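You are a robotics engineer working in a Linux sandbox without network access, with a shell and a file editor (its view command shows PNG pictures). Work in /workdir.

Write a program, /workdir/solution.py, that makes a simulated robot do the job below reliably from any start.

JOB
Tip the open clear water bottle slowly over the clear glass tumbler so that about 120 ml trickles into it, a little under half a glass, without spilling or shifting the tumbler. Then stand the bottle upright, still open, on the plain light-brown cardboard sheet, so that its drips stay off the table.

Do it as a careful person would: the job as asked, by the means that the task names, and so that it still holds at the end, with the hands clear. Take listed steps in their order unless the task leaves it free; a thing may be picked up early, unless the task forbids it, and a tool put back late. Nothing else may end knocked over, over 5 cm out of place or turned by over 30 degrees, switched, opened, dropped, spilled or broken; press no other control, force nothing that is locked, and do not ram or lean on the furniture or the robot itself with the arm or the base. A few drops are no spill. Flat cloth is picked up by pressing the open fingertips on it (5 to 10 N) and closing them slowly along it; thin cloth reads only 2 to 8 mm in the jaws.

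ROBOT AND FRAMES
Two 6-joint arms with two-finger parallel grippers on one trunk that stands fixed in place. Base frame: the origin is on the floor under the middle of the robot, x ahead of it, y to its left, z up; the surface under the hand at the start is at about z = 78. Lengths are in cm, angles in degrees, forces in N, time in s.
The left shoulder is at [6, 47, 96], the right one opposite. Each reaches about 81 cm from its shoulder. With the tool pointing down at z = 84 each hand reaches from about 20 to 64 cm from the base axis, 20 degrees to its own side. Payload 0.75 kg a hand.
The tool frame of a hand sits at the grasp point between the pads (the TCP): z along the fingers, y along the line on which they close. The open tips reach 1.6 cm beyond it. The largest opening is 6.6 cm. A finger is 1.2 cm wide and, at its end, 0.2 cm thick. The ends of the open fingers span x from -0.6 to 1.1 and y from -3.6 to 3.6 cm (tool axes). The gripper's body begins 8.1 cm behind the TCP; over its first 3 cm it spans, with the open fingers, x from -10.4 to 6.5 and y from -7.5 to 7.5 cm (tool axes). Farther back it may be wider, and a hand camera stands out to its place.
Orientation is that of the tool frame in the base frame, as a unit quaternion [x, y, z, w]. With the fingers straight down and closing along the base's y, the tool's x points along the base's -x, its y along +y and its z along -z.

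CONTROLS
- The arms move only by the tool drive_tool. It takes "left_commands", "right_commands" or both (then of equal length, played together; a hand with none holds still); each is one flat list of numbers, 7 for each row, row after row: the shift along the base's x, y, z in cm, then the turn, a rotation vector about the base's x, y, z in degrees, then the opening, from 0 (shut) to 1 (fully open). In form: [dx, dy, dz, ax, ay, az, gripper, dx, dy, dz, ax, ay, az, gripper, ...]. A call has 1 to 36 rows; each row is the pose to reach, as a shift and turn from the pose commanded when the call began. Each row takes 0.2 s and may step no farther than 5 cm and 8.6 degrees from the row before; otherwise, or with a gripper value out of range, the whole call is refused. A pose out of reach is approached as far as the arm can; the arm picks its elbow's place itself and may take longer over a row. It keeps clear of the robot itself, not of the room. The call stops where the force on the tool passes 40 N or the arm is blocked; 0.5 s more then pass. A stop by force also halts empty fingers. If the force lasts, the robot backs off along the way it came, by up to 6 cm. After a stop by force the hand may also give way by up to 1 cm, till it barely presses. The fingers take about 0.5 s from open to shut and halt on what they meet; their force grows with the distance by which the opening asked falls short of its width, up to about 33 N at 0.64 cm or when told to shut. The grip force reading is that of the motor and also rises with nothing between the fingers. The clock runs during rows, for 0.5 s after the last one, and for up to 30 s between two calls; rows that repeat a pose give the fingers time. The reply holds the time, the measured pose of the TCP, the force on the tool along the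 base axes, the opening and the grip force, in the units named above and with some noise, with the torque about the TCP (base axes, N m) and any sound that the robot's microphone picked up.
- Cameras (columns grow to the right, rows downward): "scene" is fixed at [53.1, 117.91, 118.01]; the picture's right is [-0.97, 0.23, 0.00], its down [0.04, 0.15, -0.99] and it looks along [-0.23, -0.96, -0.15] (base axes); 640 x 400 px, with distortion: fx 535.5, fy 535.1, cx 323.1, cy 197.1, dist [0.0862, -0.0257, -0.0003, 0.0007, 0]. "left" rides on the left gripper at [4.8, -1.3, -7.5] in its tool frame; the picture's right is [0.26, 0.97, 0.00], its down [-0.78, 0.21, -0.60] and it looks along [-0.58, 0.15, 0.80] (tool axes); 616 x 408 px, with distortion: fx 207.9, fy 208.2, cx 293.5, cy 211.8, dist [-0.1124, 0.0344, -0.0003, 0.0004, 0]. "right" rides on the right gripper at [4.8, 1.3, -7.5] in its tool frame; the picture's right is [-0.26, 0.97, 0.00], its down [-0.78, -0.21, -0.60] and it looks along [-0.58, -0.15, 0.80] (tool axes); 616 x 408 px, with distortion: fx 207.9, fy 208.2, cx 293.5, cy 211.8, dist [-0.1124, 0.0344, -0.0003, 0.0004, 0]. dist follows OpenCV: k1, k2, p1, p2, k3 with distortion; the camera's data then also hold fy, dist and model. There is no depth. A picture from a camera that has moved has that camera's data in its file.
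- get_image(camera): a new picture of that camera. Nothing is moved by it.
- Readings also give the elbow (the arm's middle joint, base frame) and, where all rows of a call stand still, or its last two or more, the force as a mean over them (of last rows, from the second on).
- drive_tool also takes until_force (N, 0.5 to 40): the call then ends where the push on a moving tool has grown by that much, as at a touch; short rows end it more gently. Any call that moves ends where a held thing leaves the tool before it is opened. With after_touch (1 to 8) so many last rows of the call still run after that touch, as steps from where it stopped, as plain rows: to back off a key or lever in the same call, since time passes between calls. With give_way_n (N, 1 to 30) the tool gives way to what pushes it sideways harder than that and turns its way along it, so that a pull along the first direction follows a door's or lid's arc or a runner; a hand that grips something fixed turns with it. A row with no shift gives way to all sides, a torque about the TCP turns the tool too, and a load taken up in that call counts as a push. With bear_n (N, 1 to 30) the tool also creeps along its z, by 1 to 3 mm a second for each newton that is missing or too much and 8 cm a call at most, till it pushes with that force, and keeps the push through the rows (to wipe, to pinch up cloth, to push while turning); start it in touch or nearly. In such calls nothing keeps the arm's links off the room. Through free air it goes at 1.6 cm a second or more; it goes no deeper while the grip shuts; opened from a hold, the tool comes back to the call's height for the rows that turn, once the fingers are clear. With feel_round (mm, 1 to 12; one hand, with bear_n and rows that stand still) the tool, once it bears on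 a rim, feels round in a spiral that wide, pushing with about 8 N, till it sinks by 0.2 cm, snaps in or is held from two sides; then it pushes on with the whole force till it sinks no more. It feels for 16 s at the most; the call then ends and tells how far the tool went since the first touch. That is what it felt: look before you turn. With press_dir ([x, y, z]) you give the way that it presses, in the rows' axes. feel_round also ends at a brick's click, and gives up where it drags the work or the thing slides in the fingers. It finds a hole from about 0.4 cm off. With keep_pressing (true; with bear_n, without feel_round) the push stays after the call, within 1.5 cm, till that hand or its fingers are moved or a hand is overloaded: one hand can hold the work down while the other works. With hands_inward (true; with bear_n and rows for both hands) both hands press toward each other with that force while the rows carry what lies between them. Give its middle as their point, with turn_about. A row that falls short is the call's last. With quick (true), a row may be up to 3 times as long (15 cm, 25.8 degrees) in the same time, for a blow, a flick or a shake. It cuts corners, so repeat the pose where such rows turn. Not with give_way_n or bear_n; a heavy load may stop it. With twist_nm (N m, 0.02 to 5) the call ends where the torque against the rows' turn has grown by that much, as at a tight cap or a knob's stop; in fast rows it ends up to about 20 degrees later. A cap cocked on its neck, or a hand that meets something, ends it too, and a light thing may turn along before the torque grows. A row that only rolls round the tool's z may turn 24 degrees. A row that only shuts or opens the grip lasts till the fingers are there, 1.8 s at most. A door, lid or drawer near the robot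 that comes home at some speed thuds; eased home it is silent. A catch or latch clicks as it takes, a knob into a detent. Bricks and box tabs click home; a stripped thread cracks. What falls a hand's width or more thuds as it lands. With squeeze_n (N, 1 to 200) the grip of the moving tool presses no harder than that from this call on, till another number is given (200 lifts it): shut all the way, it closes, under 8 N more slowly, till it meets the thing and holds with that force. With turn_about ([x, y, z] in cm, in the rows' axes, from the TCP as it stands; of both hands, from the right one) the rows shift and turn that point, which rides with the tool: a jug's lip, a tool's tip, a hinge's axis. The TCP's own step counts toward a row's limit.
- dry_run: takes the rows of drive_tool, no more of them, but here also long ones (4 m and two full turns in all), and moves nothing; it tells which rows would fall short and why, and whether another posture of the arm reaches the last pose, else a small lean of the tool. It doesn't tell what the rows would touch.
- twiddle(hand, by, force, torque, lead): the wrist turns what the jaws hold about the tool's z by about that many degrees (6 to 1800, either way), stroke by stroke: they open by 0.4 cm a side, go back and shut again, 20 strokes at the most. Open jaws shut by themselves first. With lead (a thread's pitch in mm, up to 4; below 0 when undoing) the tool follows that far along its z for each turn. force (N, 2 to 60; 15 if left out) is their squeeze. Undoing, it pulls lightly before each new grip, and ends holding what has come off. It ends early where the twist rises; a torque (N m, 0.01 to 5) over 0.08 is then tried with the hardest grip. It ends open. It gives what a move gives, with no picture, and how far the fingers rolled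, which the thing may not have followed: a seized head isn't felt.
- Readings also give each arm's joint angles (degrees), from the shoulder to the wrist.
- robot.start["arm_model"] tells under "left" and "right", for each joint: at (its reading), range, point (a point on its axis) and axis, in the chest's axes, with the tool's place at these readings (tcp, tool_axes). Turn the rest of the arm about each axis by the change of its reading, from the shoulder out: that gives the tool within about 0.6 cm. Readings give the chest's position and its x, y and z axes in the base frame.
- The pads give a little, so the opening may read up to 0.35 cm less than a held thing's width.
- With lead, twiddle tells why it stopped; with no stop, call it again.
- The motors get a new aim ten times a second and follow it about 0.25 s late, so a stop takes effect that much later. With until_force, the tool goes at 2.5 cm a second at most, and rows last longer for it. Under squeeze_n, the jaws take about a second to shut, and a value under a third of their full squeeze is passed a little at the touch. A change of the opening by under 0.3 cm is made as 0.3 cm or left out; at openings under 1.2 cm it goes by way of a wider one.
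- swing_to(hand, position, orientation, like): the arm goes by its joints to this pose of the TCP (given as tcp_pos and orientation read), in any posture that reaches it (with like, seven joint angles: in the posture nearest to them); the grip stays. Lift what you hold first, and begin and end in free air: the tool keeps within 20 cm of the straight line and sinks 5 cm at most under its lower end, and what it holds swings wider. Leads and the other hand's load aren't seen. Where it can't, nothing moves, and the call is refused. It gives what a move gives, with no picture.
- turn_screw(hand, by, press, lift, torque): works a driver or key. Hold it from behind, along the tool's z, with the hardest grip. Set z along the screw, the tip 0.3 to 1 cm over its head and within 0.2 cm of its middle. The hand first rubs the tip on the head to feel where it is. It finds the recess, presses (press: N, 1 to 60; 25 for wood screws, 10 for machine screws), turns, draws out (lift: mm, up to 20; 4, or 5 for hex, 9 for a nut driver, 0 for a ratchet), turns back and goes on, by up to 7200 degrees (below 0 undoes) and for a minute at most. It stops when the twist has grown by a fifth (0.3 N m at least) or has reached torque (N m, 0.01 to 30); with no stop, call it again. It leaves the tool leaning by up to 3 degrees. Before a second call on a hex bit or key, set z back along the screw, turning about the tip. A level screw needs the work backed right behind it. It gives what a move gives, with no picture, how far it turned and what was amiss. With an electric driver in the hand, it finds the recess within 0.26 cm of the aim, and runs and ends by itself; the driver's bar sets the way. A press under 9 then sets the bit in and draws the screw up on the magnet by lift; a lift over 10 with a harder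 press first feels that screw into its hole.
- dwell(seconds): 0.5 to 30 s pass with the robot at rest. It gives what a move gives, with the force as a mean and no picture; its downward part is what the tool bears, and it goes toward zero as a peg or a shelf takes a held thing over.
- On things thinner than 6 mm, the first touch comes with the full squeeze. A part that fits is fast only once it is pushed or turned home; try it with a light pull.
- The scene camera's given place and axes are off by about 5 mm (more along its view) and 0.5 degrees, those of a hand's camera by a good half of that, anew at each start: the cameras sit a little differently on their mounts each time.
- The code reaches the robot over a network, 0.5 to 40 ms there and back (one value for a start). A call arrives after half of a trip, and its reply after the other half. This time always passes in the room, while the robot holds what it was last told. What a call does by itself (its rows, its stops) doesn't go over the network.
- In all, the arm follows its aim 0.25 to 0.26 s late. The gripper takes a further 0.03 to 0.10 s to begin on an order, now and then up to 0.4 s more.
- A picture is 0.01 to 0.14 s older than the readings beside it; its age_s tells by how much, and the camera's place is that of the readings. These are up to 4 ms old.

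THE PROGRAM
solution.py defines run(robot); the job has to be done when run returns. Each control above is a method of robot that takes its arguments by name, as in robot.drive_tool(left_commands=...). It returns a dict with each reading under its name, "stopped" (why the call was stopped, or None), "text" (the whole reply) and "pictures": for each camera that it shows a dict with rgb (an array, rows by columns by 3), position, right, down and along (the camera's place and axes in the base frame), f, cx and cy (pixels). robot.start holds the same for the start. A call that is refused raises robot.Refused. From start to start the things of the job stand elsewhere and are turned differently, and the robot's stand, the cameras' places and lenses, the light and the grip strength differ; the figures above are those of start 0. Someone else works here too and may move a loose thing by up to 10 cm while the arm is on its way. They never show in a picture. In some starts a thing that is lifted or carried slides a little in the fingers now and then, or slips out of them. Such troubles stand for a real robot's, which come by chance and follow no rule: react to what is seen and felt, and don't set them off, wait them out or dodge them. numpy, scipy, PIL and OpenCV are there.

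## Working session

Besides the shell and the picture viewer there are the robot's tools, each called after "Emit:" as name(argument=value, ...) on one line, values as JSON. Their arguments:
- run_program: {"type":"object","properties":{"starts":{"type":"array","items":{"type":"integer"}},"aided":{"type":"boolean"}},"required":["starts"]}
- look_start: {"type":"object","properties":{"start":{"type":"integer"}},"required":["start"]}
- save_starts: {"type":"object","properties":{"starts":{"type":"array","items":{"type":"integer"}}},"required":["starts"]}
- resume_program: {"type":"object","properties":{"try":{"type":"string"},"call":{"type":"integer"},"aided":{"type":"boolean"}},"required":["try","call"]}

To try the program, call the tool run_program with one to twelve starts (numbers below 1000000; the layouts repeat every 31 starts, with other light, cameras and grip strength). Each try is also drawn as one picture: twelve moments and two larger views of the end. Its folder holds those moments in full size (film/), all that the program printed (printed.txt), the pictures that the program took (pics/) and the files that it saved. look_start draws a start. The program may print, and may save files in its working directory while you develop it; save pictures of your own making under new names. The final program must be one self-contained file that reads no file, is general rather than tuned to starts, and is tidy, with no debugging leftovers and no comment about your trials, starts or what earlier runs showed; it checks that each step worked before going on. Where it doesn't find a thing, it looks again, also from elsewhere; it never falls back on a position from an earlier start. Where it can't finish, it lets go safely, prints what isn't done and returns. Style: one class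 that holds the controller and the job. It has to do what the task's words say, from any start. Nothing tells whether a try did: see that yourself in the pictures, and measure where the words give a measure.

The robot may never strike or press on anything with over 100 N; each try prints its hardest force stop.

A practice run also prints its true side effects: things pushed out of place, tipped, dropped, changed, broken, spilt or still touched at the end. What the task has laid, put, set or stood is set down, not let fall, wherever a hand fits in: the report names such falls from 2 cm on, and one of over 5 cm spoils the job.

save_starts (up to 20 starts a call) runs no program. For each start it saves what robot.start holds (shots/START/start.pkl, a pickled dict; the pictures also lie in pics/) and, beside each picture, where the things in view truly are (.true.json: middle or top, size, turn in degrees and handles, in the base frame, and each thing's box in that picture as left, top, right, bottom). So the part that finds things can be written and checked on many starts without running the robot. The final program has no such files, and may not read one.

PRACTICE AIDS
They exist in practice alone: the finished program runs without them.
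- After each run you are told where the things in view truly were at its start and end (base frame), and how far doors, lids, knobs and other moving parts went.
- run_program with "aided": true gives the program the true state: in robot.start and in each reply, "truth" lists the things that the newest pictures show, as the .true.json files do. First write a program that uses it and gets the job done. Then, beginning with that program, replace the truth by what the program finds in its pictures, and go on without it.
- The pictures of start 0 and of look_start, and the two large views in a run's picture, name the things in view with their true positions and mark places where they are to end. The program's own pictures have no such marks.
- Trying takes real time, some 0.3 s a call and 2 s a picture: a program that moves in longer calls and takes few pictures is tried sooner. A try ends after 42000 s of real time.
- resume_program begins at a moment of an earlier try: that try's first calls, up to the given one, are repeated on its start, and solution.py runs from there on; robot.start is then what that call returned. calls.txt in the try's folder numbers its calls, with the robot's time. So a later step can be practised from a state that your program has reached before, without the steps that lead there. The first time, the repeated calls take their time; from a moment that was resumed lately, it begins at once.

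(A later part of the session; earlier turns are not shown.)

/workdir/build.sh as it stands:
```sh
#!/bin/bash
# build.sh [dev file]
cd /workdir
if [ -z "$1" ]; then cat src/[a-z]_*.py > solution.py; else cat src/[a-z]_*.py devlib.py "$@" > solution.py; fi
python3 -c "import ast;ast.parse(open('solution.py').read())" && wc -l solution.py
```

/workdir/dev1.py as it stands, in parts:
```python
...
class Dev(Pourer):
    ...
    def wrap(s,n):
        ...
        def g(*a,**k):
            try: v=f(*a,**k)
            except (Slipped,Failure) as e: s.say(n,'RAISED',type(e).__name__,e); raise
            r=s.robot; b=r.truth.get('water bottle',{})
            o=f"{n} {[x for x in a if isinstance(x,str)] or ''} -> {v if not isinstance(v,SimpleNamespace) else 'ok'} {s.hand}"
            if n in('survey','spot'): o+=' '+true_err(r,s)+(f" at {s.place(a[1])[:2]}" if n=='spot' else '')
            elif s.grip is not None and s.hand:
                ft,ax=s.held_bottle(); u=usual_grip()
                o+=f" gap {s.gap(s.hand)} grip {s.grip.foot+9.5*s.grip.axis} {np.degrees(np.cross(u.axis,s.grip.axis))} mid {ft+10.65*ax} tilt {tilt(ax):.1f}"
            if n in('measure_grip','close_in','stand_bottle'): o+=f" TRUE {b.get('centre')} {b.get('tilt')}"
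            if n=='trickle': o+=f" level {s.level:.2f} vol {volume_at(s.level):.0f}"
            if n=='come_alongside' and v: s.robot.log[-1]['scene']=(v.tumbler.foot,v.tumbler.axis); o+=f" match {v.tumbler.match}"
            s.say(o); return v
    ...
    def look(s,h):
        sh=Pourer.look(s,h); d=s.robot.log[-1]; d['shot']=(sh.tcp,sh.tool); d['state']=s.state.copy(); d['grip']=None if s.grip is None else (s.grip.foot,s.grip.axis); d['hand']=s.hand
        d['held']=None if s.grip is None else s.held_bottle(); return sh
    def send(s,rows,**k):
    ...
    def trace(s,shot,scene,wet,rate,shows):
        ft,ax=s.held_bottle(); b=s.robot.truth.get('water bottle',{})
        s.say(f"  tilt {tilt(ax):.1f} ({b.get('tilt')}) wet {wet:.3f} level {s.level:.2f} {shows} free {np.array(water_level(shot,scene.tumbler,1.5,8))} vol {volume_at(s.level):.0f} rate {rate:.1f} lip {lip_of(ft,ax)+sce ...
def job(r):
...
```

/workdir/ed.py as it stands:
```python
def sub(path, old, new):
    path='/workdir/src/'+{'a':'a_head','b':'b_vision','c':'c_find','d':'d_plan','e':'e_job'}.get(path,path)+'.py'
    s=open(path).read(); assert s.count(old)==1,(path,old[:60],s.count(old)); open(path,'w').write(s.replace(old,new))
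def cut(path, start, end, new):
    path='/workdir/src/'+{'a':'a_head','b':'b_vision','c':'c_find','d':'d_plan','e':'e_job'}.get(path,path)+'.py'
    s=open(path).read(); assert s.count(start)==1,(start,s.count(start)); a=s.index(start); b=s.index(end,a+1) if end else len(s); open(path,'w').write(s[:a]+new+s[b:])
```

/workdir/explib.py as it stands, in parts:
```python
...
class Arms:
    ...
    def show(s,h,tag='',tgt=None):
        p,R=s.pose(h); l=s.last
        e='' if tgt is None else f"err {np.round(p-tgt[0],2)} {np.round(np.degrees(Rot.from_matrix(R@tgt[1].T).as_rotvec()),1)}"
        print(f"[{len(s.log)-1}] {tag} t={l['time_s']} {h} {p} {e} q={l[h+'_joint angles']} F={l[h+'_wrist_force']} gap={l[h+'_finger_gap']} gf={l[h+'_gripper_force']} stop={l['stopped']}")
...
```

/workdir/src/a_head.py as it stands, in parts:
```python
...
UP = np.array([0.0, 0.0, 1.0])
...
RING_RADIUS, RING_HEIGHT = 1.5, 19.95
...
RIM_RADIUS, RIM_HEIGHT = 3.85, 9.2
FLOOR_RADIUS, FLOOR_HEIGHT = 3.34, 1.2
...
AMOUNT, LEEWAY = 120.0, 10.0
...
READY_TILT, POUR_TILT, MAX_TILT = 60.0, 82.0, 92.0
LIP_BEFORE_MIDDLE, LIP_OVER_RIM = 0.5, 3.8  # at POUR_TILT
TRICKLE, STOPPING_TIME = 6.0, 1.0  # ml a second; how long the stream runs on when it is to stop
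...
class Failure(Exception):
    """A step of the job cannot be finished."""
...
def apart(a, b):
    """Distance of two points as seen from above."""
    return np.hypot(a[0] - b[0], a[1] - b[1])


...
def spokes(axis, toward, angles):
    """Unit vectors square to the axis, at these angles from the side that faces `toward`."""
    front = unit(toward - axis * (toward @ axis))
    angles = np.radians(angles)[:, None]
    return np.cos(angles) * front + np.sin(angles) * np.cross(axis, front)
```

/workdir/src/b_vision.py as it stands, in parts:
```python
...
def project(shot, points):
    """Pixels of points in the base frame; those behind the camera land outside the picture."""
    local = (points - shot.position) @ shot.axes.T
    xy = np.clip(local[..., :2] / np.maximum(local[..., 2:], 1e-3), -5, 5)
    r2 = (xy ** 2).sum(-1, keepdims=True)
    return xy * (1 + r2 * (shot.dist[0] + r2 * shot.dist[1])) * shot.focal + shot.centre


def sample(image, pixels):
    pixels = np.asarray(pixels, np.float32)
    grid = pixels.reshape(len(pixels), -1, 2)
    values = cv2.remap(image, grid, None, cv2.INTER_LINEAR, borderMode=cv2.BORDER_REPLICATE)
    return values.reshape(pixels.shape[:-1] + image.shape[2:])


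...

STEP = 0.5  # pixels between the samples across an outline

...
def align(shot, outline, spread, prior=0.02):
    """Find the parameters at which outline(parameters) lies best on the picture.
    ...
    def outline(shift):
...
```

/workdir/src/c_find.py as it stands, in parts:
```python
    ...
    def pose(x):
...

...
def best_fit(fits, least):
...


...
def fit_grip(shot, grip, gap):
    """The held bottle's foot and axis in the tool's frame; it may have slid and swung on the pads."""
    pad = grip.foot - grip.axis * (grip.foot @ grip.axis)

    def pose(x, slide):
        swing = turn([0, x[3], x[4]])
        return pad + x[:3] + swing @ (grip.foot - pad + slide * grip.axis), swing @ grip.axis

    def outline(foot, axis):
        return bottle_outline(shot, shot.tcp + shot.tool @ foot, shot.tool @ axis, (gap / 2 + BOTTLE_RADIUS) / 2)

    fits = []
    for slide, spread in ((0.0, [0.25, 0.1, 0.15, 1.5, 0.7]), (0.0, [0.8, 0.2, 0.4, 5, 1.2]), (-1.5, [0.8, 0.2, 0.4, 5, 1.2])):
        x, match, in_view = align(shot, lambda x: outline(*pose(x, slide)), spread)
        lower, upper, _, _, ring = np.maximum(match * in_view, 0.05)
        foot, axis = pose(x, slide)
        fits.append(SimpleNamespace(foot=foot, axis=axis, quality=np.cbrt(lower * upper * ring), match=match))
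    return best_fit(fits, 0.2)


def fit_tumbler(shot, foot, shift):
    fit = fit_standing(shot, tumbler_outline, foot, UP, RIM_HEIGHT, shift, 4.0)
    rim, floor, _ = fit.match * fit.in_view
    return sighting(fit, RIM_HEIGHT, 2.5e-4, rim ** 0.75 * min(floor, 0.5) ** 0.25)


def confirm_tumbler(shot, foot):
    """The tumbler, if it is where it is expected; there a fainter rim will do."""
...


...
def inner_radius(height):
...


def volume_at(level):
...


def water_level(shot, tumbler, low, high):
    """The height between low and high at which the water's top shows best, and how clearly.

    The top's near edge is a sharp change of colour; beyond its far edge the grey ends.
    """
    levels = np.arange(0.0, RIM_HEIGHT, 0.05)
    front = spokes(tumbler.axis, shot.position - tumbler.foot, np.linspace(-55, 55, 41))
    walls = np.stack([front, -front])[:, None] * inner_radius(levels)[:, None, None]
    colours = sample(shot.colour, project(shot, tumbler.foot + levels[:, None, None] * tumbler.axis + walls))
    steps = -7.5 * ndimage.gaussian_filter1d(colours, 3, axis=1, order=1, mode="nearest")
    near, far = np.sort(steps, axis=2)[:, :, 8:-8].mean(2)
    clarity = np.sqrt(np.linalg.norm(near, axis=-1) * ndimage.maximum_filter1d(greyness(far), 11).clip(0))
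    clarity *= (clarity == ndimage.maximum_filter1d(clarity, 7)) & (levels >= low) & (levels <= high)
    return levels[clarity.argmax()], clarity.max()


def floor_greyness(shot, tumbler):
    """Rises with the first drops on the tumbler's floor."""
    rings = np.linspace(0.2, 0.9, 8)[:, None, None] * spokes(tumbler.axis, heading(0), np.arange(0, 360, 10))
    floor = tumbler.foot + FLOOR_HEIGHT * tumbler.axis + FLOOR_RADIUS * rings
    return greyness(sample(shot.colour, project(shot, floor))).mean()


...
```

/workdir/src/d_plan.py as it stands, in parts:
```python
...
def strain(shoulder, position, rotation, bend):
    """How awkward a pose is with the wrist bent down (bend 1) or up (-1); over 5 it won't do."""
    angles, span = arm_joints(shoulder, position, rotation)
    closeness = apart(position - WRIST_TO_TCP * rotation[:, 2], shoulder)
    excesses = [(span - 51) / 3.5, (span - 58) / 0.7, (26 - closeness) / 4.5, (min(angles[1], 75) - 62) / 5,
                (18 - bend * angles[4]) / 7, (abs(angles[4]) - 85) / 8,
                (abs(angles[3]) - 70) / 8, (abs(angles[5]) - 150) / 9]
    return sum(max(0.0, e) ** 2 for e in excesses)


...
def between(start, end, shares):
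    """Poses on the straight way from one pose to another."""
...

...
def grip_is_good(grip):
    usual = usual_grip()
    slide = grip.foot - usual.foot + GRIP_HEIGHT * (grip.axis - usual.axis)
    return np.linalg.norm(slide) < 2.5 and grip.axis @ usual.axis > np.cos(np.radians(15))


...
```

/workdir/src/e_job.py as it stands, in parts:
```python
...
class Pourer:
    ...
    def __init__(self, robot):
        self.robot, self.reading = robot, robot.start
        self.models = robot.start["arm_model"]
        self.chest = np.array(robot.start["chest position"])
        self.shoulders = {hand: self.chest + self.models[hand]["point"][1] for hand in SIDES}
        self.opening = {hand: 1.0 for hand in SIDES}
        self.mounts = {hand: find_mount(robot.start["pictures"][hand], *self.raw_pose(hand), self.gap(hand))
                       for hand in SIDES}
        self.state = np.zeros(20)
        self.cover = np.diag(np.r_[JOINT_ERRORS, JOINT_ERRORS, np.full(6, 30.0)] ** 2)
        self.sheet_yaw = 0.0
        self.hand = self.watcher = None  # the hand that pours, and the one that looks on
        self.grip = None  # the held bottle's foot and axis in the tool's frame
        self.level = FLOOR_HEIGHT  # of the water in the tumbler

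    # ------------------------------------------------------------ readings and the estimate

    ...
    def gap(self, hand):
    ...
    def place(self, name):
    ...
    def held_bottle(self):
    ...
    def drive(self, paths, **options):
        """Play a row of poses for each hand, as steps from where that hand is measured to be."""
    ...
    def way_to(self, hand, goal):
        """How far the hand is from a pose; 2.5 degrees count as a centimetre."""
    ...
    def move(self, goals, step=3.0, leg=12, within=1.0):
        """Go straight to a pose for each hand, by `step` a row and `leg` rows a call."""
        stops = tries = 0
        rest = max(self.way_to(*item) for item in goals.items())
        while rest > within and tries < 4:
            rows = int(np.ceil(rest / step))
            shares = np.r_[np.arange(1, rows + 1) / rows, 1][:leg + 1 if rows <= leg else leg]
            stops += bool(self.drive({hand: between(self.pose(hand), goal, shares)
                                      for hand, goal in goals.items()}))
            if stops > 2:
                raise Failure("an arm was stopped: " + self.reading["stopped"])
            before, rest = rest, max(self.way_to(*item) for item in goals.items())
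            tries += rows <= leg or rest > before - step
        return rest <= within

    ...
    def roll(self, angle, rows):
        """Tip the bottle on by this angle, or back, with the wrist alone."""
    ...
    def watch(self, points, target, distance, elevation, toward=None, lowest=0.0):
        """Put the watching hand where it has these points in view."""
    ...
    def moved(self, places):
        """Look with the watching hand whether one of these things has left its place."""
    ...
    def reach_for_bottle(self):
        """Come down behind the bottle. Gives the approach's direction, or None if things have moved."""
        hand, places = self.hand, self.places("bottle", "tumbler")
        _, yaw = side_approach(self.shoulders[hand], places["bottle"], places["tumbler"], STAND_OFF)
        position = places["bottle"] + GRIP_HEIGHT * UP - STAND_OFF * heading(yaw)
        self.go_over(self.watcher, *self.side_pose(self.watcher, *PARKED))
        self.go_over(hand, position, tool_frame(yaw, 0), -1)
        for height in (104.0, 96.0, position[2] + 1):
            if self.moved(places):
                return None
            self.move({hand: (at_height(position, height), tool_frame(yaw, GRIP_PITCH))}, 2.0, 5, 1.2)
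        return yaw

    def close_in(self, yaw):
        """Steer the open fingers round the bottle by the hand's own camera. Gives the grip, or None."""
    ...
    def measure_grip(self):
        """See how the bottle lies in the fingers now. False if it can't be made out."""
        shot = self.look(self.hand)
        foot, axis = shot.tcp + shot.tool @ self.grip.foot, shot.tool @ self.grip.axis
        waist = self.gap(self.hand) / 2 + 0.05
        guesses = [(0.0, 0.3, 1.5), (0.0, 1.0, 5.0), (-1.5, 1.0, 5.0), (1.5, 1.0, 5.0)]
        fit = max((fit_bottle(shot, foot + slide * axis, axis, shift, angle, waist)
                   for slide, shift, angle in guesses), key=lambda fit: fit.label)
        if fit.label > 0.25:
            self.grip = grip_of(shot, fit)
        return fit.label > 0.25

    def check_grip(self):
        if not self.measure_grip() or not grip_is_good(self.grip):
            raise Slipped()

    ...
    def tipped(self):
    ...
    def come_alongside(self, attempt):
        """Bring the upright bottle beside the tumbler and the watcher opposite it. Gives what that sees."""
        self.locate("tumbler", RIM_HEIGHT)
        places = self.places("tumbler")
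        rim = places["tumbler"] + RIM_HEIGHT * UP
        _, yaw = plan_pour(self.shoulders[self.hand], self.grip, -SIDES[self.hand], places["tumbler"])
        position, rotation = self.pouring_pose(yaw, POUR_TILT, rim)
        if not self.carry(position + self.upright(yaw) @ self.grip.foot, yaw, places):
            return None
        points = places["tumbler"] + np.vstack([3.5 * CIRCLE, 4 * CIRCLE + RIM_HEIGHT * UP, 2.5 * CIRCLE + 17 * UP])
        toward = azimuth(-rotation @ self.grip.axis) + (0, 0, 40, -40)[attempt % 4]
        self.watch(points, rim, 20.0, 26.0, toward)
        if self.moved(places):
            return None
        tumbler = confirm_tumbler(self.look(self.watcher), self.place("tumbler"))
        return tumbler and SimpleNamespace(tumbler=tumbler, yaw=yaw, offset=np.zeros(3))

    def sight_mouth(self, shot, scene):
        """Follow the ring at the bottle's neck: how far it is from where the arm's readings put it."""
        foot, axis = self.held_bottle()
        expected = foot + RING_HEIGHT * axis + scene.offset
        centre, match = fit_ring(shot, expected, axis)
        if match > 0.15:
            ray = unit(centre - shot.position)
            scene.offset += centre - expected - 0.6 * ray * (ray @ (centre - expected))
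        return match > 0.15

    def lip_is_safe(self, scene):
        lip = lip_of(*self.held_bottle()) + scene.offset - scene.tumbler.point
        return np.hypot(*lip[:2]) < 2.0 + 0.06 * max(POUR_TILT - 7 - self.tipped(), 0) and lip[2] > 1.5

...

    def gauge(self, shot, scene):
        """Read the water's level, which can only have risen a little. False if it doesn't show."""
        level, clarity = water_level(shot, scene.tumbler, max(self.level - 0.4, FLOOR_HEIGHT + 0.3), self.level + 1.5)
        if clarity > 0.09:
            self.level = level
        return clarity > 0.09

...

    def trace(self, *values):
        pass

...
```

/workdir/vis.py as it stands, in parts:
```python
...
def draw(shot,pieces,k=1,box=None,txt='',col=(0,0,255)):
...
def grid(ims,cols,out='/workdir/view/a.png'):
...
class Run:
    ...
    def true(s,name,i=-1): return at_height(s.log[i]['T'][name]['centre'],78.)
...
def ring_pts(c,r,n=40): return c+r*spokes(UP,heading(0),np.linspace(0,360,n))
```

```bash
cd /workdir && cat > e1.py <<'E'
from ed import *
# grip
cut('c','    fits = []\n    for slide, spread in','def fit_tumbler','''    fits = []
    narrow, wide = [0.25, 0.1, 0.15, 1.5, 0.7], [0.8, 0.2, 0.4, 5, 1.2]
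    for slide, spread in ((0.0, narrow), (0.0, wide), (-1.5, wide)):
        x, match, in_view = align(shot, lambda x: outline(*pose(x, slide)), spread)
        lower, upper, _, _, ring = np.maximum(match * in_view, 0.05)
        foot, axis = pose(x, slide)
        fits.append(SimpleNamespace(foot=foot, axis=axis, quality=np.cbrt(lower * upper * ring)))
    return best_fit(fits, 0.2)


''')
cut('e','        shot = self.look(self.hand)\n        foot, axis = shot.tcp','    def check_grip','''        fit = fit_grip(self.look(self.hand), self.grip, self.gap(self.hand))
        self.grip = fit or self.grip
        return fit is not None

''')
sub('d','return np.linalg.norm(slide) < 2.5 and','return np.linalg.norm(slide) < 3.5 and')
sub('d','excesses = [(span - 51) / 3.5,','excesses = [(span - 48) / 4.5,')
# mouth
sub('e','scene.offset += centre - expected - 0.6 * ray * (ray @ (centre - expected))','''seen = centre - foot - RING_HEIGHT * axis
            scene.offset = seen - ray * (ray @ seen)''')
sub('e','''"""Follow the ring at the bottle's neck: how far it is from where the arm's readings put it."""''','''"""Follow the ring at the bottle's neck: how far it is, across the view, from its reckoned place."""''')
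sub('a','LIP_BEFORE_MIDDLE, LIP_OVER_RIM = 0.5, 3.8','LIP_BEFORE_MIDDLE, LIP_OVER_RIM = 1.0, 3.5')
sub('e','return np.hypot(*lip[:2]) < 2.0 + 0.06','return np.hypot(*lip[:2]) < 2.3 + 0.06')
sub('e','self.watch(points, rim, 20.0, 26.0, toward)','self.watch(points, rim, 20.0, 19.0, toward)')
# gauge
sub('c','def water_level(shot, tumbler, low, high):','''def water_level(shot, tumbler, low, high):
    """The level between low and high that best parts the tumbler's picture into the water's side,
    its top and the empty glass, and the share of the colours' variance that this explains."""
    heights = np.arange(FLOOR_HEIGHT + 0.15, RIM_HEIGHT - 0.7, 0.05)[:, None, None]
    front = spokes(tumbler.axis, shot.position - tumbler.foot, np.linspace(-45, 45, 31))
    wall = (heights * tumbler.axis + inner_radius(heights) * front).reshape(-1, 3)
    colours = sample(shot.colour, project(shot, tumbler.foot + wall)[None])[0] @ CONTRASTS
    colours -= colours.mean(0)
    rays = tumbler.foot + wall - shot.position
    drop = rays @ tumbler.axis
    run = rays - drop[:, None] * tumbler.axis
    near = wall @ tumbler.axis
    far = near - 2 * drop * (wall * run).sum(1) / (run ** 2).sum(1)
    levels = np.arange(low, high, 0.05)[:, None]
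    parts = np.float32([near < levels, (near >= levels) & (far < levels), far >= levels])
    shares = (((parts @ colours) ** 2).sum(-1) / parts.sum(-1).clip(1)).sum(0) / (colours ** 2).sum()
    return levels[shares.argmax(), 0], shares.max()


def water_edge(shot, tumbler, low, high):''')
sub('b','STEP = 0.5  # pixels','CONTRASTS = np.array([[1, 1, 1], [-3, 0, 3], [-2, 4, -2]]).T / 3  # brightness and two tints\nSTEP = 0.5  # pixels')
cut('e','    def gauge(self, shot, scene):','    def trace(self','''    def gauge(self, shot, scene, rise=1.5):
        """Read the water's level, which can only have risen by so much. False if it doesn't show."""
        level, clarity = water_level(shot, scene.tumbler, max(self.level - 0.4, FLOOR_HEIGHT), self.level + rise)
        if clarity > 0.15:
            self.level = level
        return clarity > 0.15

    def trickle(self, scene):
        """Tip the bottle on little by little, and back when enough has run out. False if it is cut short."""
        history, dry, flowing, unseen, enough = [], None, False, 0, False
        while self.tipped() < MAX_TILT and unseen < 4 and not enough:
            shot = self.look(self.watcher)
            self.sight_mouth(shot, scene)
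            grey = floor_greyness(shot, scene.tumbler)
            dry = grey if dry is None else dry
            flowing = flowing or grey > dry + 0.03
            shows = self.gauge(shot, scene) if flowing or self.level > FLOOR_HEIGHT else False
            history.append((self.reading["time_s"], volume_at(self.level)))
            volume, rate = trend(history[-5:])
            flowing = flowing or volume > history[0][1] + 6
            unseen = unseen + 1 if flowing and not shows else 0
            enough = volume + STOPPING_TIME * rate >= AMOUNT
            self.trace(shot, scene, grey - dry, rate, shows)
            if not self.lip_is_safe(scene) or not (flowing or confirm_tumbler(shot, scene.tumbler.foot)):
                break
            wanted = np.clip((AMOUNT - volume) / 5, TRICKLE / 2, TRICKLE)
            if not flowing:
                self.roll(1.5 if self.tipped() < self.brink else 0.6, 1)
            elif not enough:
                self.roll(np.clip(0.1 * wanted - 0.06 * rate, 0, 0.5) * shows, 1)
        self.brink = self.tipped() - 4 if flowing else self.brink
        self.roll(-12, 3)
        self.roll(READY_TILT - self.tipped(), 6)
        self.reading = self.robot.dwell(seconds=2.0)
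        return (flowing or self.level > FLOOR_HEIGHT) and self.gauge(self.look(self.watcher), scene, 3.0) and enough

''')
sub('e','''        self.level = FLOOR_HEIGHT  # of the water in the tumbler
''','''        self.level = FLOOR_HEIGHT  # of the water in the tumbler
        self.brink = 72.0  # from this tilt on the water is soon to come
''')
sub('c','def floor_greyness(','''def trend(history):
    """The volume now and its rise per second, by a line through (time, volume) pairs."""
    times, volumes = np.array(history).T
    times = times - times.mean()
    rate = max(times @ volumes / (times @ times + 0.3), 0.0)
    return volumes.mean() + rate * times[-1], rate


def floor_greyness(''')
# move
cut('e','            stops += bool(self.drive({hand: between','        return rest <= within','''            stopped = self.drive({hand: between(self.pose(hand), goal, shares) for hand, goal in goals.items()})
            stops += bool(stopped)
            if stops > 4:
                raise Failure("an arm was stopped: " + stopped)
            before, rest = rest, max(self.way_to(*item) for item in goals.items())
            tries = 0 if stopped else tries + (rows <= leg or rest > before - step)
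''')
sub('e','''            if self.moved(places):
                return False
        return True
''','''            if self.moved(places):
                return False
        if apart(self.held_bottle()[0], foot) > 2.5:
            raise Failure("the arm does not reach far enough with the bottle")
        return True
''')
E
python3 e1.py && python3 - <<'E'
s=open('/workdir/dev1.py').read()
s=s.replace("free {np.array(water_level(shot,scene.tumbler,1.5,8))}","free {np.array(water_level(shot,scene.tumbler,1.2,8))} edge {np.array(water_edge(shot,scene.tumbler,1.5,8))}")
s=s.replace("""if n=='trickle': o+=f" level {s.level:.2f} vol {volume_at(s.level):.0f}\"""","""if n=='trickle':
                o+=f" level {s.level:.2f} vol {volume_at(s.level):.0f}"; e=water_edge(s.last_shot,a[0].tumbler,1.5,8); print(f"trickle {v} {volume_at(s.level):.0f} ml, edge {volume_at(e[0]):.0f} ({e[1]:.2f})")""")
s=s.replace("d['held']=None if s.grip is None else s.held_bottle(); return sh","d['held']=None if s.grip is None else s.held_bottle(); s.last_shot=sh; return sh")
open('/workdir/dev1.py','w').write(s)
E
./build.sh dev1.py
```

```text
1436 solution.py
```

Emit:
run_program(starts=[0,1,2,3,4,5], aided=true)

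```text
start 0: the program ran to its end; ended at 74 s after 68 calls; force stops 0; side effects: none; picture: runs/013_start0/film.png
truly, at the start (base frame, cm): water bottle middle [46.4, 10.1, 88.6], turned -161.0 degrees; tumbler middle [34.4, 26.2, 82.6], turned 167.0 degrees; packing board middle [36.0, -23.8, 78.1], turned -129.0 degrees
truly, at the end (base frame, cm): water bottle middle [45.5, 10.1, 88.6], turned 174.0 degrees; tumbler middle [34.4, 26.2, 82.6], turned 167.0 degrees; packing board middle [36.0, -23.8, 78.1], turned -129.0 degrees; lid middle [63.0, 5.0, 78.6], turned -90.0 degrees
truly, parts that move: middle table drawer slides from 0 (shut) to 330 (open) mm: 0 at the start, 0 to 0 on the way, 0 at the end; poetry book cover turns from 0 (shut) to 180 (open) degrees: -0 at the start, -0 to -0 on the way, -0 at the end; left table drawer slides from 0 (shut) to 330 (open) mm: 0 at the start, 0 to 0 on the way, 0 at the end; kitchen scale tare button slides from 0 (shut) to 2 (open) mm: -0 at the start, -0 to -0 on the way, -0 at the end; spray bottle trigger turns from 0 (shut) to 20 (open) degrees: -0 at the start, -0 to -0 on the way, -0 at the end
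Not done: the tumbler was not found. About 0 ml are in the tumbler, and the bottle is not known to stand on the sheet.
left t 73.8 calls 69 stops 0

start 1: the program ran to its end; ended at 76 s after 73 calls; force stops 0; side effects: none; picture: runs/013_start1/film.png
truly, at the start (base frame, cm): water bottle middle [50.2, -1.0, 88.6], turned -68.0 degrees; tumbler middle [51.6, 15.2, 82.6], turned 117.0 degrees; packing board middle [42.9, -23.6, 78.1], turned -68.0 degrees; kitchen scale tare button middle [59.4, -32.5, 79.9], slid to -0.0 (shut 0.0, open 0.2)
truly, at the end (base frame, cm): water bottle middle [50.3, -1.5, 88.6], turned -68.0 degrees; tumbler middle [51.6, 15.2, 82.6], turned 117.0 degrees; packing board middle [42.9, -23.6, 78.1], turned -68.0 degrees; lid middle [68.0, -5.0, 78.6], turned -90.0 degrees
truly, parts that move: kitchen scale tare button slides from 0 (shut) to 2 (open) mm: -0 at the start, -0 to -0 on the way, -0 at the end; middle table drawer slides from 0 (shut) to 330 (open) mm: 0 at the start, 0 to 0 on the way, 0 at the end; poetry book cover turns from 0 (shut) to 180 (open) degrees: -0 at the start, -0 to -0 on the way, -0 at the end; left table drawer slides from 0 (shut) to 330 (open) mm: 0 at the start, 0 to 0 on the way, 0 at the end; spray bottle trigger turns from 0 (shut) to 20 (open) degrees: -0 at the start, -0 to -0 on the way, -0 at the end
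Not done: the tumbler was not found. About 0 ml are in the tumbler, and the bottle is not known to stand on the sheet.
left t 76.2 calls 74 stops 0

start 2: the program ran to its end; ended at 85 s after 75 calls; force stops 5, the hardest at 40 N; side effects: none; picture: runs/013_start2/film.png
truly, at the start (base frame, cm): water bottle middle [52.8, 8.9, 88.6], turned -109.0 degrees; tumbler middle [41.2, 11.5, 82.6], turned 71.0 degrees; packing board middle [37.1, -28.0, 78.1], turned -130.0 degrees; kitchen scale tare button middle [54.4, -27.5, 79.9], slid to -0.0 (shut 0.0, open 0.2); dust cloth middle [65.7, 62.3, 78.1], its own corners [[50.0, 76.9, 78.1], [50.9, 48.7, 78.3], [79.6, 48.6, 78.1], [78.8, 76.9, 78.1]], 100% lying open
truly, at the end (base frame, cm): water bottle middle [52.9, 9.0, 88.6], turned -132.0 degrees; tumbler middle [41.2, 11.5, 82.6], turned 71.0 degrees; packing board middle [37.1, -28.0, 78.1], turned -130.0 degrees; lid middle [63.0, 0.0, 78.6], turned -90.0 degrees; spray bottle trigger middle [81.7, -11.6, 100.5], turned to -0.0 degrees (shut 0.0, open 20.0); kitchen scale middle [63.0, -22.0, 78.9], turned -90.0 degrees; kitchen scale tare button middle [54.4, -27.5, 79.9], slid to -0.0 (shut 0.0, open 0.2); spray bottle middle [83.0, -15.0, 91.5], turned -70.0 degrees
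truly, parts that move: kitchen scale tare button slides from 0 (shut) to 2 (open) mm: -0 at the start, -0 to -0 on the way, -0 at the end; spray bottle trigger turns from 0 (shut) to 20 (open) degrees: -0 at the start, -0 to -0 on the way, -0 at the end; middle table drawer slides from 0 (shut) to 330 (open) mm: 0 at the start, 0 to 0 on the way, 0 at the end; poetry book cover turns from 0 (shut) to 180 (open) degrees: -0 at the start, -0 to -0 on the way, -0 at the end; desk fan speed dial turns from 0 (shut) to 120 (open) degrees: 0 at the start, 0 to 0 on the way, 0 at the end; left table drawer slides from 0 (shut) to 330 (open) mm: 0 at the start, 0 to 0 on the way, 0 at the end
Not done: an arm was stopped: stopped in row 1 (right hand): the force on the tool passed its limit at 40 N (the readings are from after the stop); the commanded pose is now the measured one. About 0 ml are in the tumbler, and the bottle is not known to stand on the sheet.
right t 85.4 calls 76 stops 5

start 3: the program ran to its end; ended at 174 s after 233 calls; force stops 0; side effects: none; picture: runs/013_start3/film.png
truly, at the start (base frame, cm): water bottle middle [53.1, -6.9, 88.6], turned -53.0 degrees; tumbler middle [35.5, 8.4, 82.6], turned 32.0 degrees; packing board middle [35.7, -28.5, 78.1], turned -159.0 degrees; kitchen scale tare button middle [54.4, -32.5, 79.9], slid to -0.0 (shut 0.0, open 0.2); kitchen scale middle [63.0, -27.0, 78.9], turned -90.0 degrees; index card middle [55.5, -45.0, 78.0], turned -85.0 degrees; lid middle [63.0, -5.0, 78.6], turned -90.0 degrees; middle table drawer middle [44.8, -12.5, 65.7], slid to 0.0 (shut 0.0, open 33.0)
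truly, at the end (base frame, cm): water bottle middle [47.2, 4.7, 88.6], turned -36.0 degrees; tumbler middle [35.5, 8.4, 82.6], turned 32.0 degrees; packing board middle [35.7, -28.5, 78.1], turned -159.0 degrees; lid middle [63.0, -5.0, 78.6], turned -90.0 degrees; spray bottle trigger middle [81.7, -16.6, 100.5], turned to -0.0 degrees (shut 0.0, open 20.0); kitchen scale middle [63.0, -27.0, 78.9], turned -90.0 degrees; kitchen scale tare button middle [54.4, -32.5, 79.9], slid to -0.0 (shut 0.0, open 0.2)
truly, parts that move: kitchen scale tare button slides from 0 (shut) to 2 (open) mm: -0 at the start, -0 to -0 on the way, -0 at the end; middle table drawer slides from 0 (shut) to 330 (open) mm: 0 at the start, 0 to 0 on the way, 0 at the end; spray bottle trigger turns from 0 (shut) to 20 (open) degrees: -0 at the start, -0 to -0 on the way, -0 at the end; poetry book cover turns from 0 (shut) to 180 (open) degrees: -0 at the start, -0 to -0 on the way, -0 at the end; desk fan speed dial turns from 0 (shut) to 120 (open) degrees: 0 at the start, 0 to 0 on the way, 0 at the end; left table drawer slides from 0 (shut) to 330 (open) mm: 0 at the start, 0 to 0 on the way, 0 at the end
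trickle True 113 ml, edge 121 (0.12)
Not done: the sheet was not found. About 113 ml are in the tumbler, and the bottle is not known to stand on the sheet.
right t 173.6 calls 234 stops 1

start 4: the program ran to its end; ended at 189 s after 251 calls; force stops 0; side effects: none; picture: runs/013_start4/film.png
truly, at the start (base frame, cm): water bottle middle [31.0, 2.3, 88.6], turned -110.0 degrees; tumbler middle [53.0, 9.1, 82.6], turned -8.0 degrees; packing board middle [34.8, -25.2, 78.1], turned 138.0 degrees; kitchen scale tare button middle [54.4, -27.5, 79.9], slid to -0.0 (shut 0.0, open 0.2); index card middle [55.5, -40.0, 78.0], turned -85.0 degrees; kitchen scale middle [63.0, -22.0, 78.9], turned -90.0 degrees
truly, at the end (base frame, cm): water bottle middle [32.1, -19.6, 88.9], turned -113.0 degrees; tumbler middle [53.0, 9.1, 82.6], turned -8.0 degrees; packing board middle [34.8, -25.2, 78.1], turned 138.0 degrees; kitchen scale tare button middle [54.4, -27.5, 79.9], slid to -0.0 (shut 0.0, open 0.2)
truly, parts that move: kitchen scale tare button slides from 0 (shut) to 2 (open) mm: -0 at the start, -0 to -0 on the way, -0 at the end; poetry book cover turns from 0 (shut) to 180 (open) degrees: -0 at the start, -0 to -0 on the way, -0 at the end; middle table drawer slides from 0 (shut) to 330 (open) mm: 0 at the start, 0 to 0 on the way, 0 at the end; left table drawer slides from 0 (shut) to 330 (open) mm: 0 at the start, 0 to 0 on the way, 0 at the end; spray bottle trigger turns from 0 (shut) to 20 (open) degrees: -0 at the start, -0 to -0 on the way, -0 at the end; desk fan speed dial turns from 0 (shut) to 120 (open) degrees: 0 at the start, 0 to 0 on the way, 0 at the end; desk fan vanes turns from 0 (shut) to 180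 (open) degrees: -0 at the start, -0 to -0 on the way, -0 at the end
trickle True 117 ml, edge 125 (0.10)
Poured about 117 ml; the bottle stands on the sheet.
left t 188.9 calls 252 stops 0

start 5: the program ran to its end; ended at 114 s after 115 calls; force stops 0; side effects: none; picture: runs/013_start5/film.png
truly, at the start (base frame, cm): water bottle middle [56.5, -1.4, 88.6], turned 82.0 degrees; tumbler middle [42.6, 28.2, 82.6], turned -67.0 degrees; packing board middle [34.4, -14.3, 78.1], turned -167.0 degrees; history book cover middle [63.6, -59.4, 80.3], turned to -0.0 degrees (shut 0.0, open 180.0); book middle [63.5, -59.9, 79.1], turned -97.0 degrees; grammar book cover middle [65.9, -81.4, 80.9], turned to -0.0 degrees (shut 0.0, open 180.0); right table drawer middle [44.8, -59.5, 65.7], slid to 0.0 (shut 0.0, open 33.0); book middle [66.0, -81.8, 79.4], turned -84.0 degrees
truly, at the end (base frame, cm): water bottle middle [56.6, -1.8, 88.6], turned 83.0 degrees; tumbler middle [42.6, 28.2, 82.6], turned -67.0 degrees; packing board middle [34.4, -14.3, 78.1], turned -167.0 degrees; lid middle [63.0, 0.0, 78.6], turned -90.0 degrees; spray bottle trigger middle [81.7, -11.6, 100.5], turned to -0.0 degrees (shut 0.0, open 20.0); kitchen scale middle [63.0, -22.0, 78.9], turned -90.0 degrees; kitchen scale tare button middle [54.4, -27.5, 79.9], slid to -0.0 (shut 0.0, open 0.2); spray bottle middle [83.0, -15.0, 91.5], turned -70.0 degrees
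truly, parts that move: history book cover turns from 0 (shut) to 180 (open) degrees: -0 at the start, -0 to -0 on the way, -0 at the end; grammar book cover turns from 0 (shut) to 180 (open) degrees: -0 at the start, -0 to -0 on the way, -0 at the end; right table drawer slides from 0 (shut) to 330 (open) mm: 0 at the start, 0 to 0 on the way, 0 at the end; kitchen scale tare button slides from 0 (shut) to 2 (open) mm: -0 at the start, -0 to -0 on the way, -0 at the end; spray bottle trigger turns from 0 (shut) to 20 (open) degrees: -0 at the start, -0 to -0 on the way, -0 at the end; middle table drawer slides from 0 (shut) to 330 (open) mm: 0 at the start, 0 to 0 on the way, 0 at the end; poetry book cover turns from 0 (shut) to 180 (open) degrees: -0 at the start, -0 to -0 on the way, -0 at the end; left table drawer slides from 0 (shut) to 330 (open) mm: 0 at the start, 0 to 0 on the way, 0 at the end
Not done: the tumbler was not found. About 0 ml are in the tumbler, and the bottle is not known to stand on the sheet.
left t 114.3 calls 116 stops 0
```

```bash
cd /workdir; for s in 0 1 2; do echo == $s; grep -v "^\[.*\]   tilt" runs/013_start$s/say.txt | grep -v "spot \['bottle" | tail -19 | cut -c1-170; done
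```

```text
== 0
[27 28.3] close_in  -> ok left TRUE [46.4, 10.1, 88.6] 0
[28 29.9] set_fingers  -> None left
[29 29.9] measure_grip  -> True left gap 5.39 grip [ 0.14  0.15 -0.88] [-0.06 -0.12  0.28] mid [46.89 10.04 88.76] tilt 1.3 TRUE [46.4, 10.1, 88.7] 0
[32 32.8] measure_grip  -> True left gap 5.36 grip [ 0.14  0.16 -0.89] [-0.08 -2.12  0.4 ] mid [46.95 10.32 90.18] tilt 1.4 TRUE [46.5, 10.3, 90.1] 1
[35 35.2] measure_grip  -> True left gap 5.36 grip [ 0.14  0.15 -0.89] [-0.08 -2.17  0.4 ] mid [46.96 10.43 93.48] tilt 1.0 TRUE [46.5, 10.5, 93.4] 1
[35 35.2] take_bottle  -> None left gap 5.36 grip [ 0.14  0.15 -0.89] [-0.08 -2.17  0.4 ] mid [46.96 10.43 93.48] tilt 1.0
[38 39.7] spot ['tumbler'] -> False left b[ 0.06 -1.48] t[ 0.22 -0.88] s[ 0.09 -0.8 ] at [34.62 25.32]
[41 42.0] spot ['tumbler'] -> False left b[ 0.06 -1.48] t[ 0.22 -0.88] s[ 0.09 -0.8 ] at [34.62 25.32]
[42 42.0] spot ['tumbler'] -> False left b[ 0.06 -1.48] t[ 0.22 -0.88] s[ 0.09 -0.8 ] at [34.62 25.32]
[44 44.1] spot ['tumbler'] -> False left b[ 0.06 -1.48] t[ 0.22 -0.88] s[ 0.09 -0.8 ] at [34.62 25.32]
[47 46.5] spot ['tumbler'] -> False left b[ 0.06 -1.48] t[ 0.22 -0.88] s[ 0.09 -0.8 ] at [34.62 25.32]
[47 46.5] locate RAISED Failure the tumbler was not found
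[47 46.5] come_alongside RAISED Failure the tumbler was not found
[47 46.5] pour RAISED Failure the tumbler was not found
[58 59.1] set_fingers  -> None left
[65 67.4] back_off  -> None left
[65 67.4] set_down  -> None left
[65 67.4] put_away  -> None left
[68 73.8] withdraw  -> None left
== 1
[30 30.7] close_in  -> ok left TRUE [50.2, -1.0, 88.6] 0
[31 32.4] set_fingers  -> None left
[32 32.4] measure_grip  -> True left gap 5.29 grip [ 0.07  0.23 -0.66] [ 0.11  0.31 -0.5 ] mid [50.96 -0.3  88.37] tilt 1.4 TRUE [50.3, -0.9, 88.7] 0
[36 36.2] measure_grip  -> True left gap 5.27 grip [ 0.08  0.21 -0.67] [ 0.11  0.07 -0.51] mid [50.67 -0.37 90.12] tilt 0.4 TRUE [49.9, -1.0, 90.4] 1
[39 38.6] measure_grip  -> True left gap 5.27 grip [ 0.07  0.23 -0.66] [ 0.09  0.06 -0.41] mid [50.7  -0.71 93.64] tilt 0.5 TRUE [49.9, -1.3, 93.9] 1
[39 38.6] take_bottle  -> None left gap 5.27 grip [ 0.07  0.23 -0.66] [ 0.09  0.06 -0.41] mid [50.7  -0.71 93.64] tilt 0.5
[42 42.9] spot ['tumbler'] -> False left b[-0.34  1.  ] t[-0.95  0.32] s[-0.2   0.42] at [50.65 15.52]
[45 45.1] spot ['tumbler'] -> False left b[-0.34  1.  ] t[-0.95  0.32] s[-0.2   0.42] at [50.65 15.52]
[46 45.1] spot ['tumbler'] -> False left b[-0.34  1.  ] t[-0.95  0.32] s[-0.2   0.42] at [50.65 15.52]
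[48 47.0] spot ['tumbler'] -> False left b[-0.34  1.  ] t[-0.95  0.32] s[-0.2   0.42] at [50.65 15.52]
[51 49.4] spot ['tumbler'] -> False left b[-0.34  1.  ] t[-0.95  0.32] s[-0.2   0.42] at [50.65 15.52]
[51 49.4] locate RAISED Failure the tumbler was not found
[51 49.4] come_alongside RAISED Failure the tumbler was not found
[51 49.4] pour RAISED Failure the tumbler was not found
[63 62.0] set_fingers  -> None left
[70 69.9] back_off  -> None left
[70 69.9] set_down  -> None left
[70 69.9] put_away  -> None left
[73 76.2] withdraw  -> None left
== 2
[15 21.8] spot ['tumbler'] -> True right b[ 0.59 -1.03] t[-0.18 -0.55] s[-0.81 -0.53] at [41.02 10.95]
[17 23.8] spot ['tumbler'] -> True right b[ 0.51 -0.98] t[-0.25 -0.53] s[-0.82 -0.5 ] at [40.95 10.97]
[18 25.6] reach_for_bottle  -> 68.61028955880624 right
[29 33.3] close_in  -> ok right TRUE [52.9, 9.3, 88.6] 0
[30 35.3] set_fingers  -> None right
[31 35.3] measure_grip  -> True right gap 5.44 grip [-0.23 -0.11 -0.37] [-0.01 -0.33  0.03] mid [54.01  8.66 89.34] tilt 0.9 TRUE [53.1, 9.3, 88.7] 0
[35 40.2] SHORT {'right': np.float64(1.2)} ['move', 'take_bottle']
[36 40.2] measure_grip  -> True right gap 5.44 grip [-0.2  -0.15 -0.4 ] [-0.   -2.83  0.02] mid [53.99  8.85 90.09] tilt 1.3 TRUE [53.0, 9.4, 89.4] 1
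[37 41.7] STOP ['right'] stopped in row 3 (right hand): the force on the tool passed its limit at 40 N (the readings are from after the stop); the commanded pose is now t
[41 46.2] STOP ['right'] stopped in row 3 (right hand): the force on the tool passed its limit at 40 N (the readings are from after the stop); the commanded pose is now t
[43 49.0] STOP ['right'] stopped in row 3 (right hand): the force on the tool passed its limit at 40 N (the readings are from after the stop); the commanded pose is now t
[47 53.5] STOP ['right'] stopped in row 3 (right hand): the force on the tool passed its limit at 40 N (the readings are from after the stop); the commanded pose is now t
[51 57.6] STOP ['right'] stopped in row 1 (right hand): the force on the tool passed its limit at 40 N (the readings are from after the stop); the commanded pose is now t
[51 57.6] take_bottle RAISED Failure an arm was stopped: stopped in row 1 (right hand): the force on the tool passed its limit at 40 N (the readings are from after the st
[66 73.6] set_fingers  -> None right
[74 83.1] back_off  -> None right
[74 83.1] set_down  -> None right
[74 83.1] put_away  -> None right
[75 85.4] withdraw  -> None right
```

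```bash
cd /workdir && cat > t23.py <<'E'
from vis import *
import sys
ims=[]
for name in ('013_start0','013_start1','013_start5','013_start3'):
    r=Run(name)
    ids=[i for i,c in r.pics if 'locate' in r.log[i].get('where',[])][-5:]
    for i in ids[:3]:
        sh=r.shot(i); t=r.true('packing board' if name[-1]=='3' else 'tumbler')
        ims.append(draw(sh,[ring_pts(t+9.2*UP*(name[-1]!='3'),3.85,12)],.65,None,f'{name} {i} {sh.hand}'))
        print(name,i,sh.position,t)
grid(ims,3)
E
python3 t23.py
```

```text
013_start0 38 [ 24.83   0.46 117.09] [34.4 26.2 78. ]
013_start0 41 [ 24.33  -0.61 118.09] [34.4 26.2 78. ]
013_start0 42 [ 24.3   -0.62 118.11] [34.4 26.2 78. ]
013_start1 42 [ 35.03  -6.28 116.82] [51.6 15.2 78. ]
013_start1 45 [ 34.52  -7.23 117.9 ] [51.6 15.2 78. ]
013_start1 46 [ 34.52  -7.23 117.91] [51.6 15.2 78. ]
013_start5 58 [ 27.98  -2.05 120.11] [42.6 28.2 78. ]
013_start5 67 [ 28.42  -1.01 118.65] [42.6 28.2 78. ]
013_start5 76 [ 28.58  -0.52 118.21] [42.6 28.2 78. ]
013_start3 182 [ 24.78  -1.76 116.19] [ 35.7 -28.5  78. ]
013_start3 191 [ 25.    -1.36 117.2 ] [ 35.7 -28.5  78. ]
013_start3 196 [ 24.98  -1.31 117.32] [ 35.7 -28.5  78. ]
```

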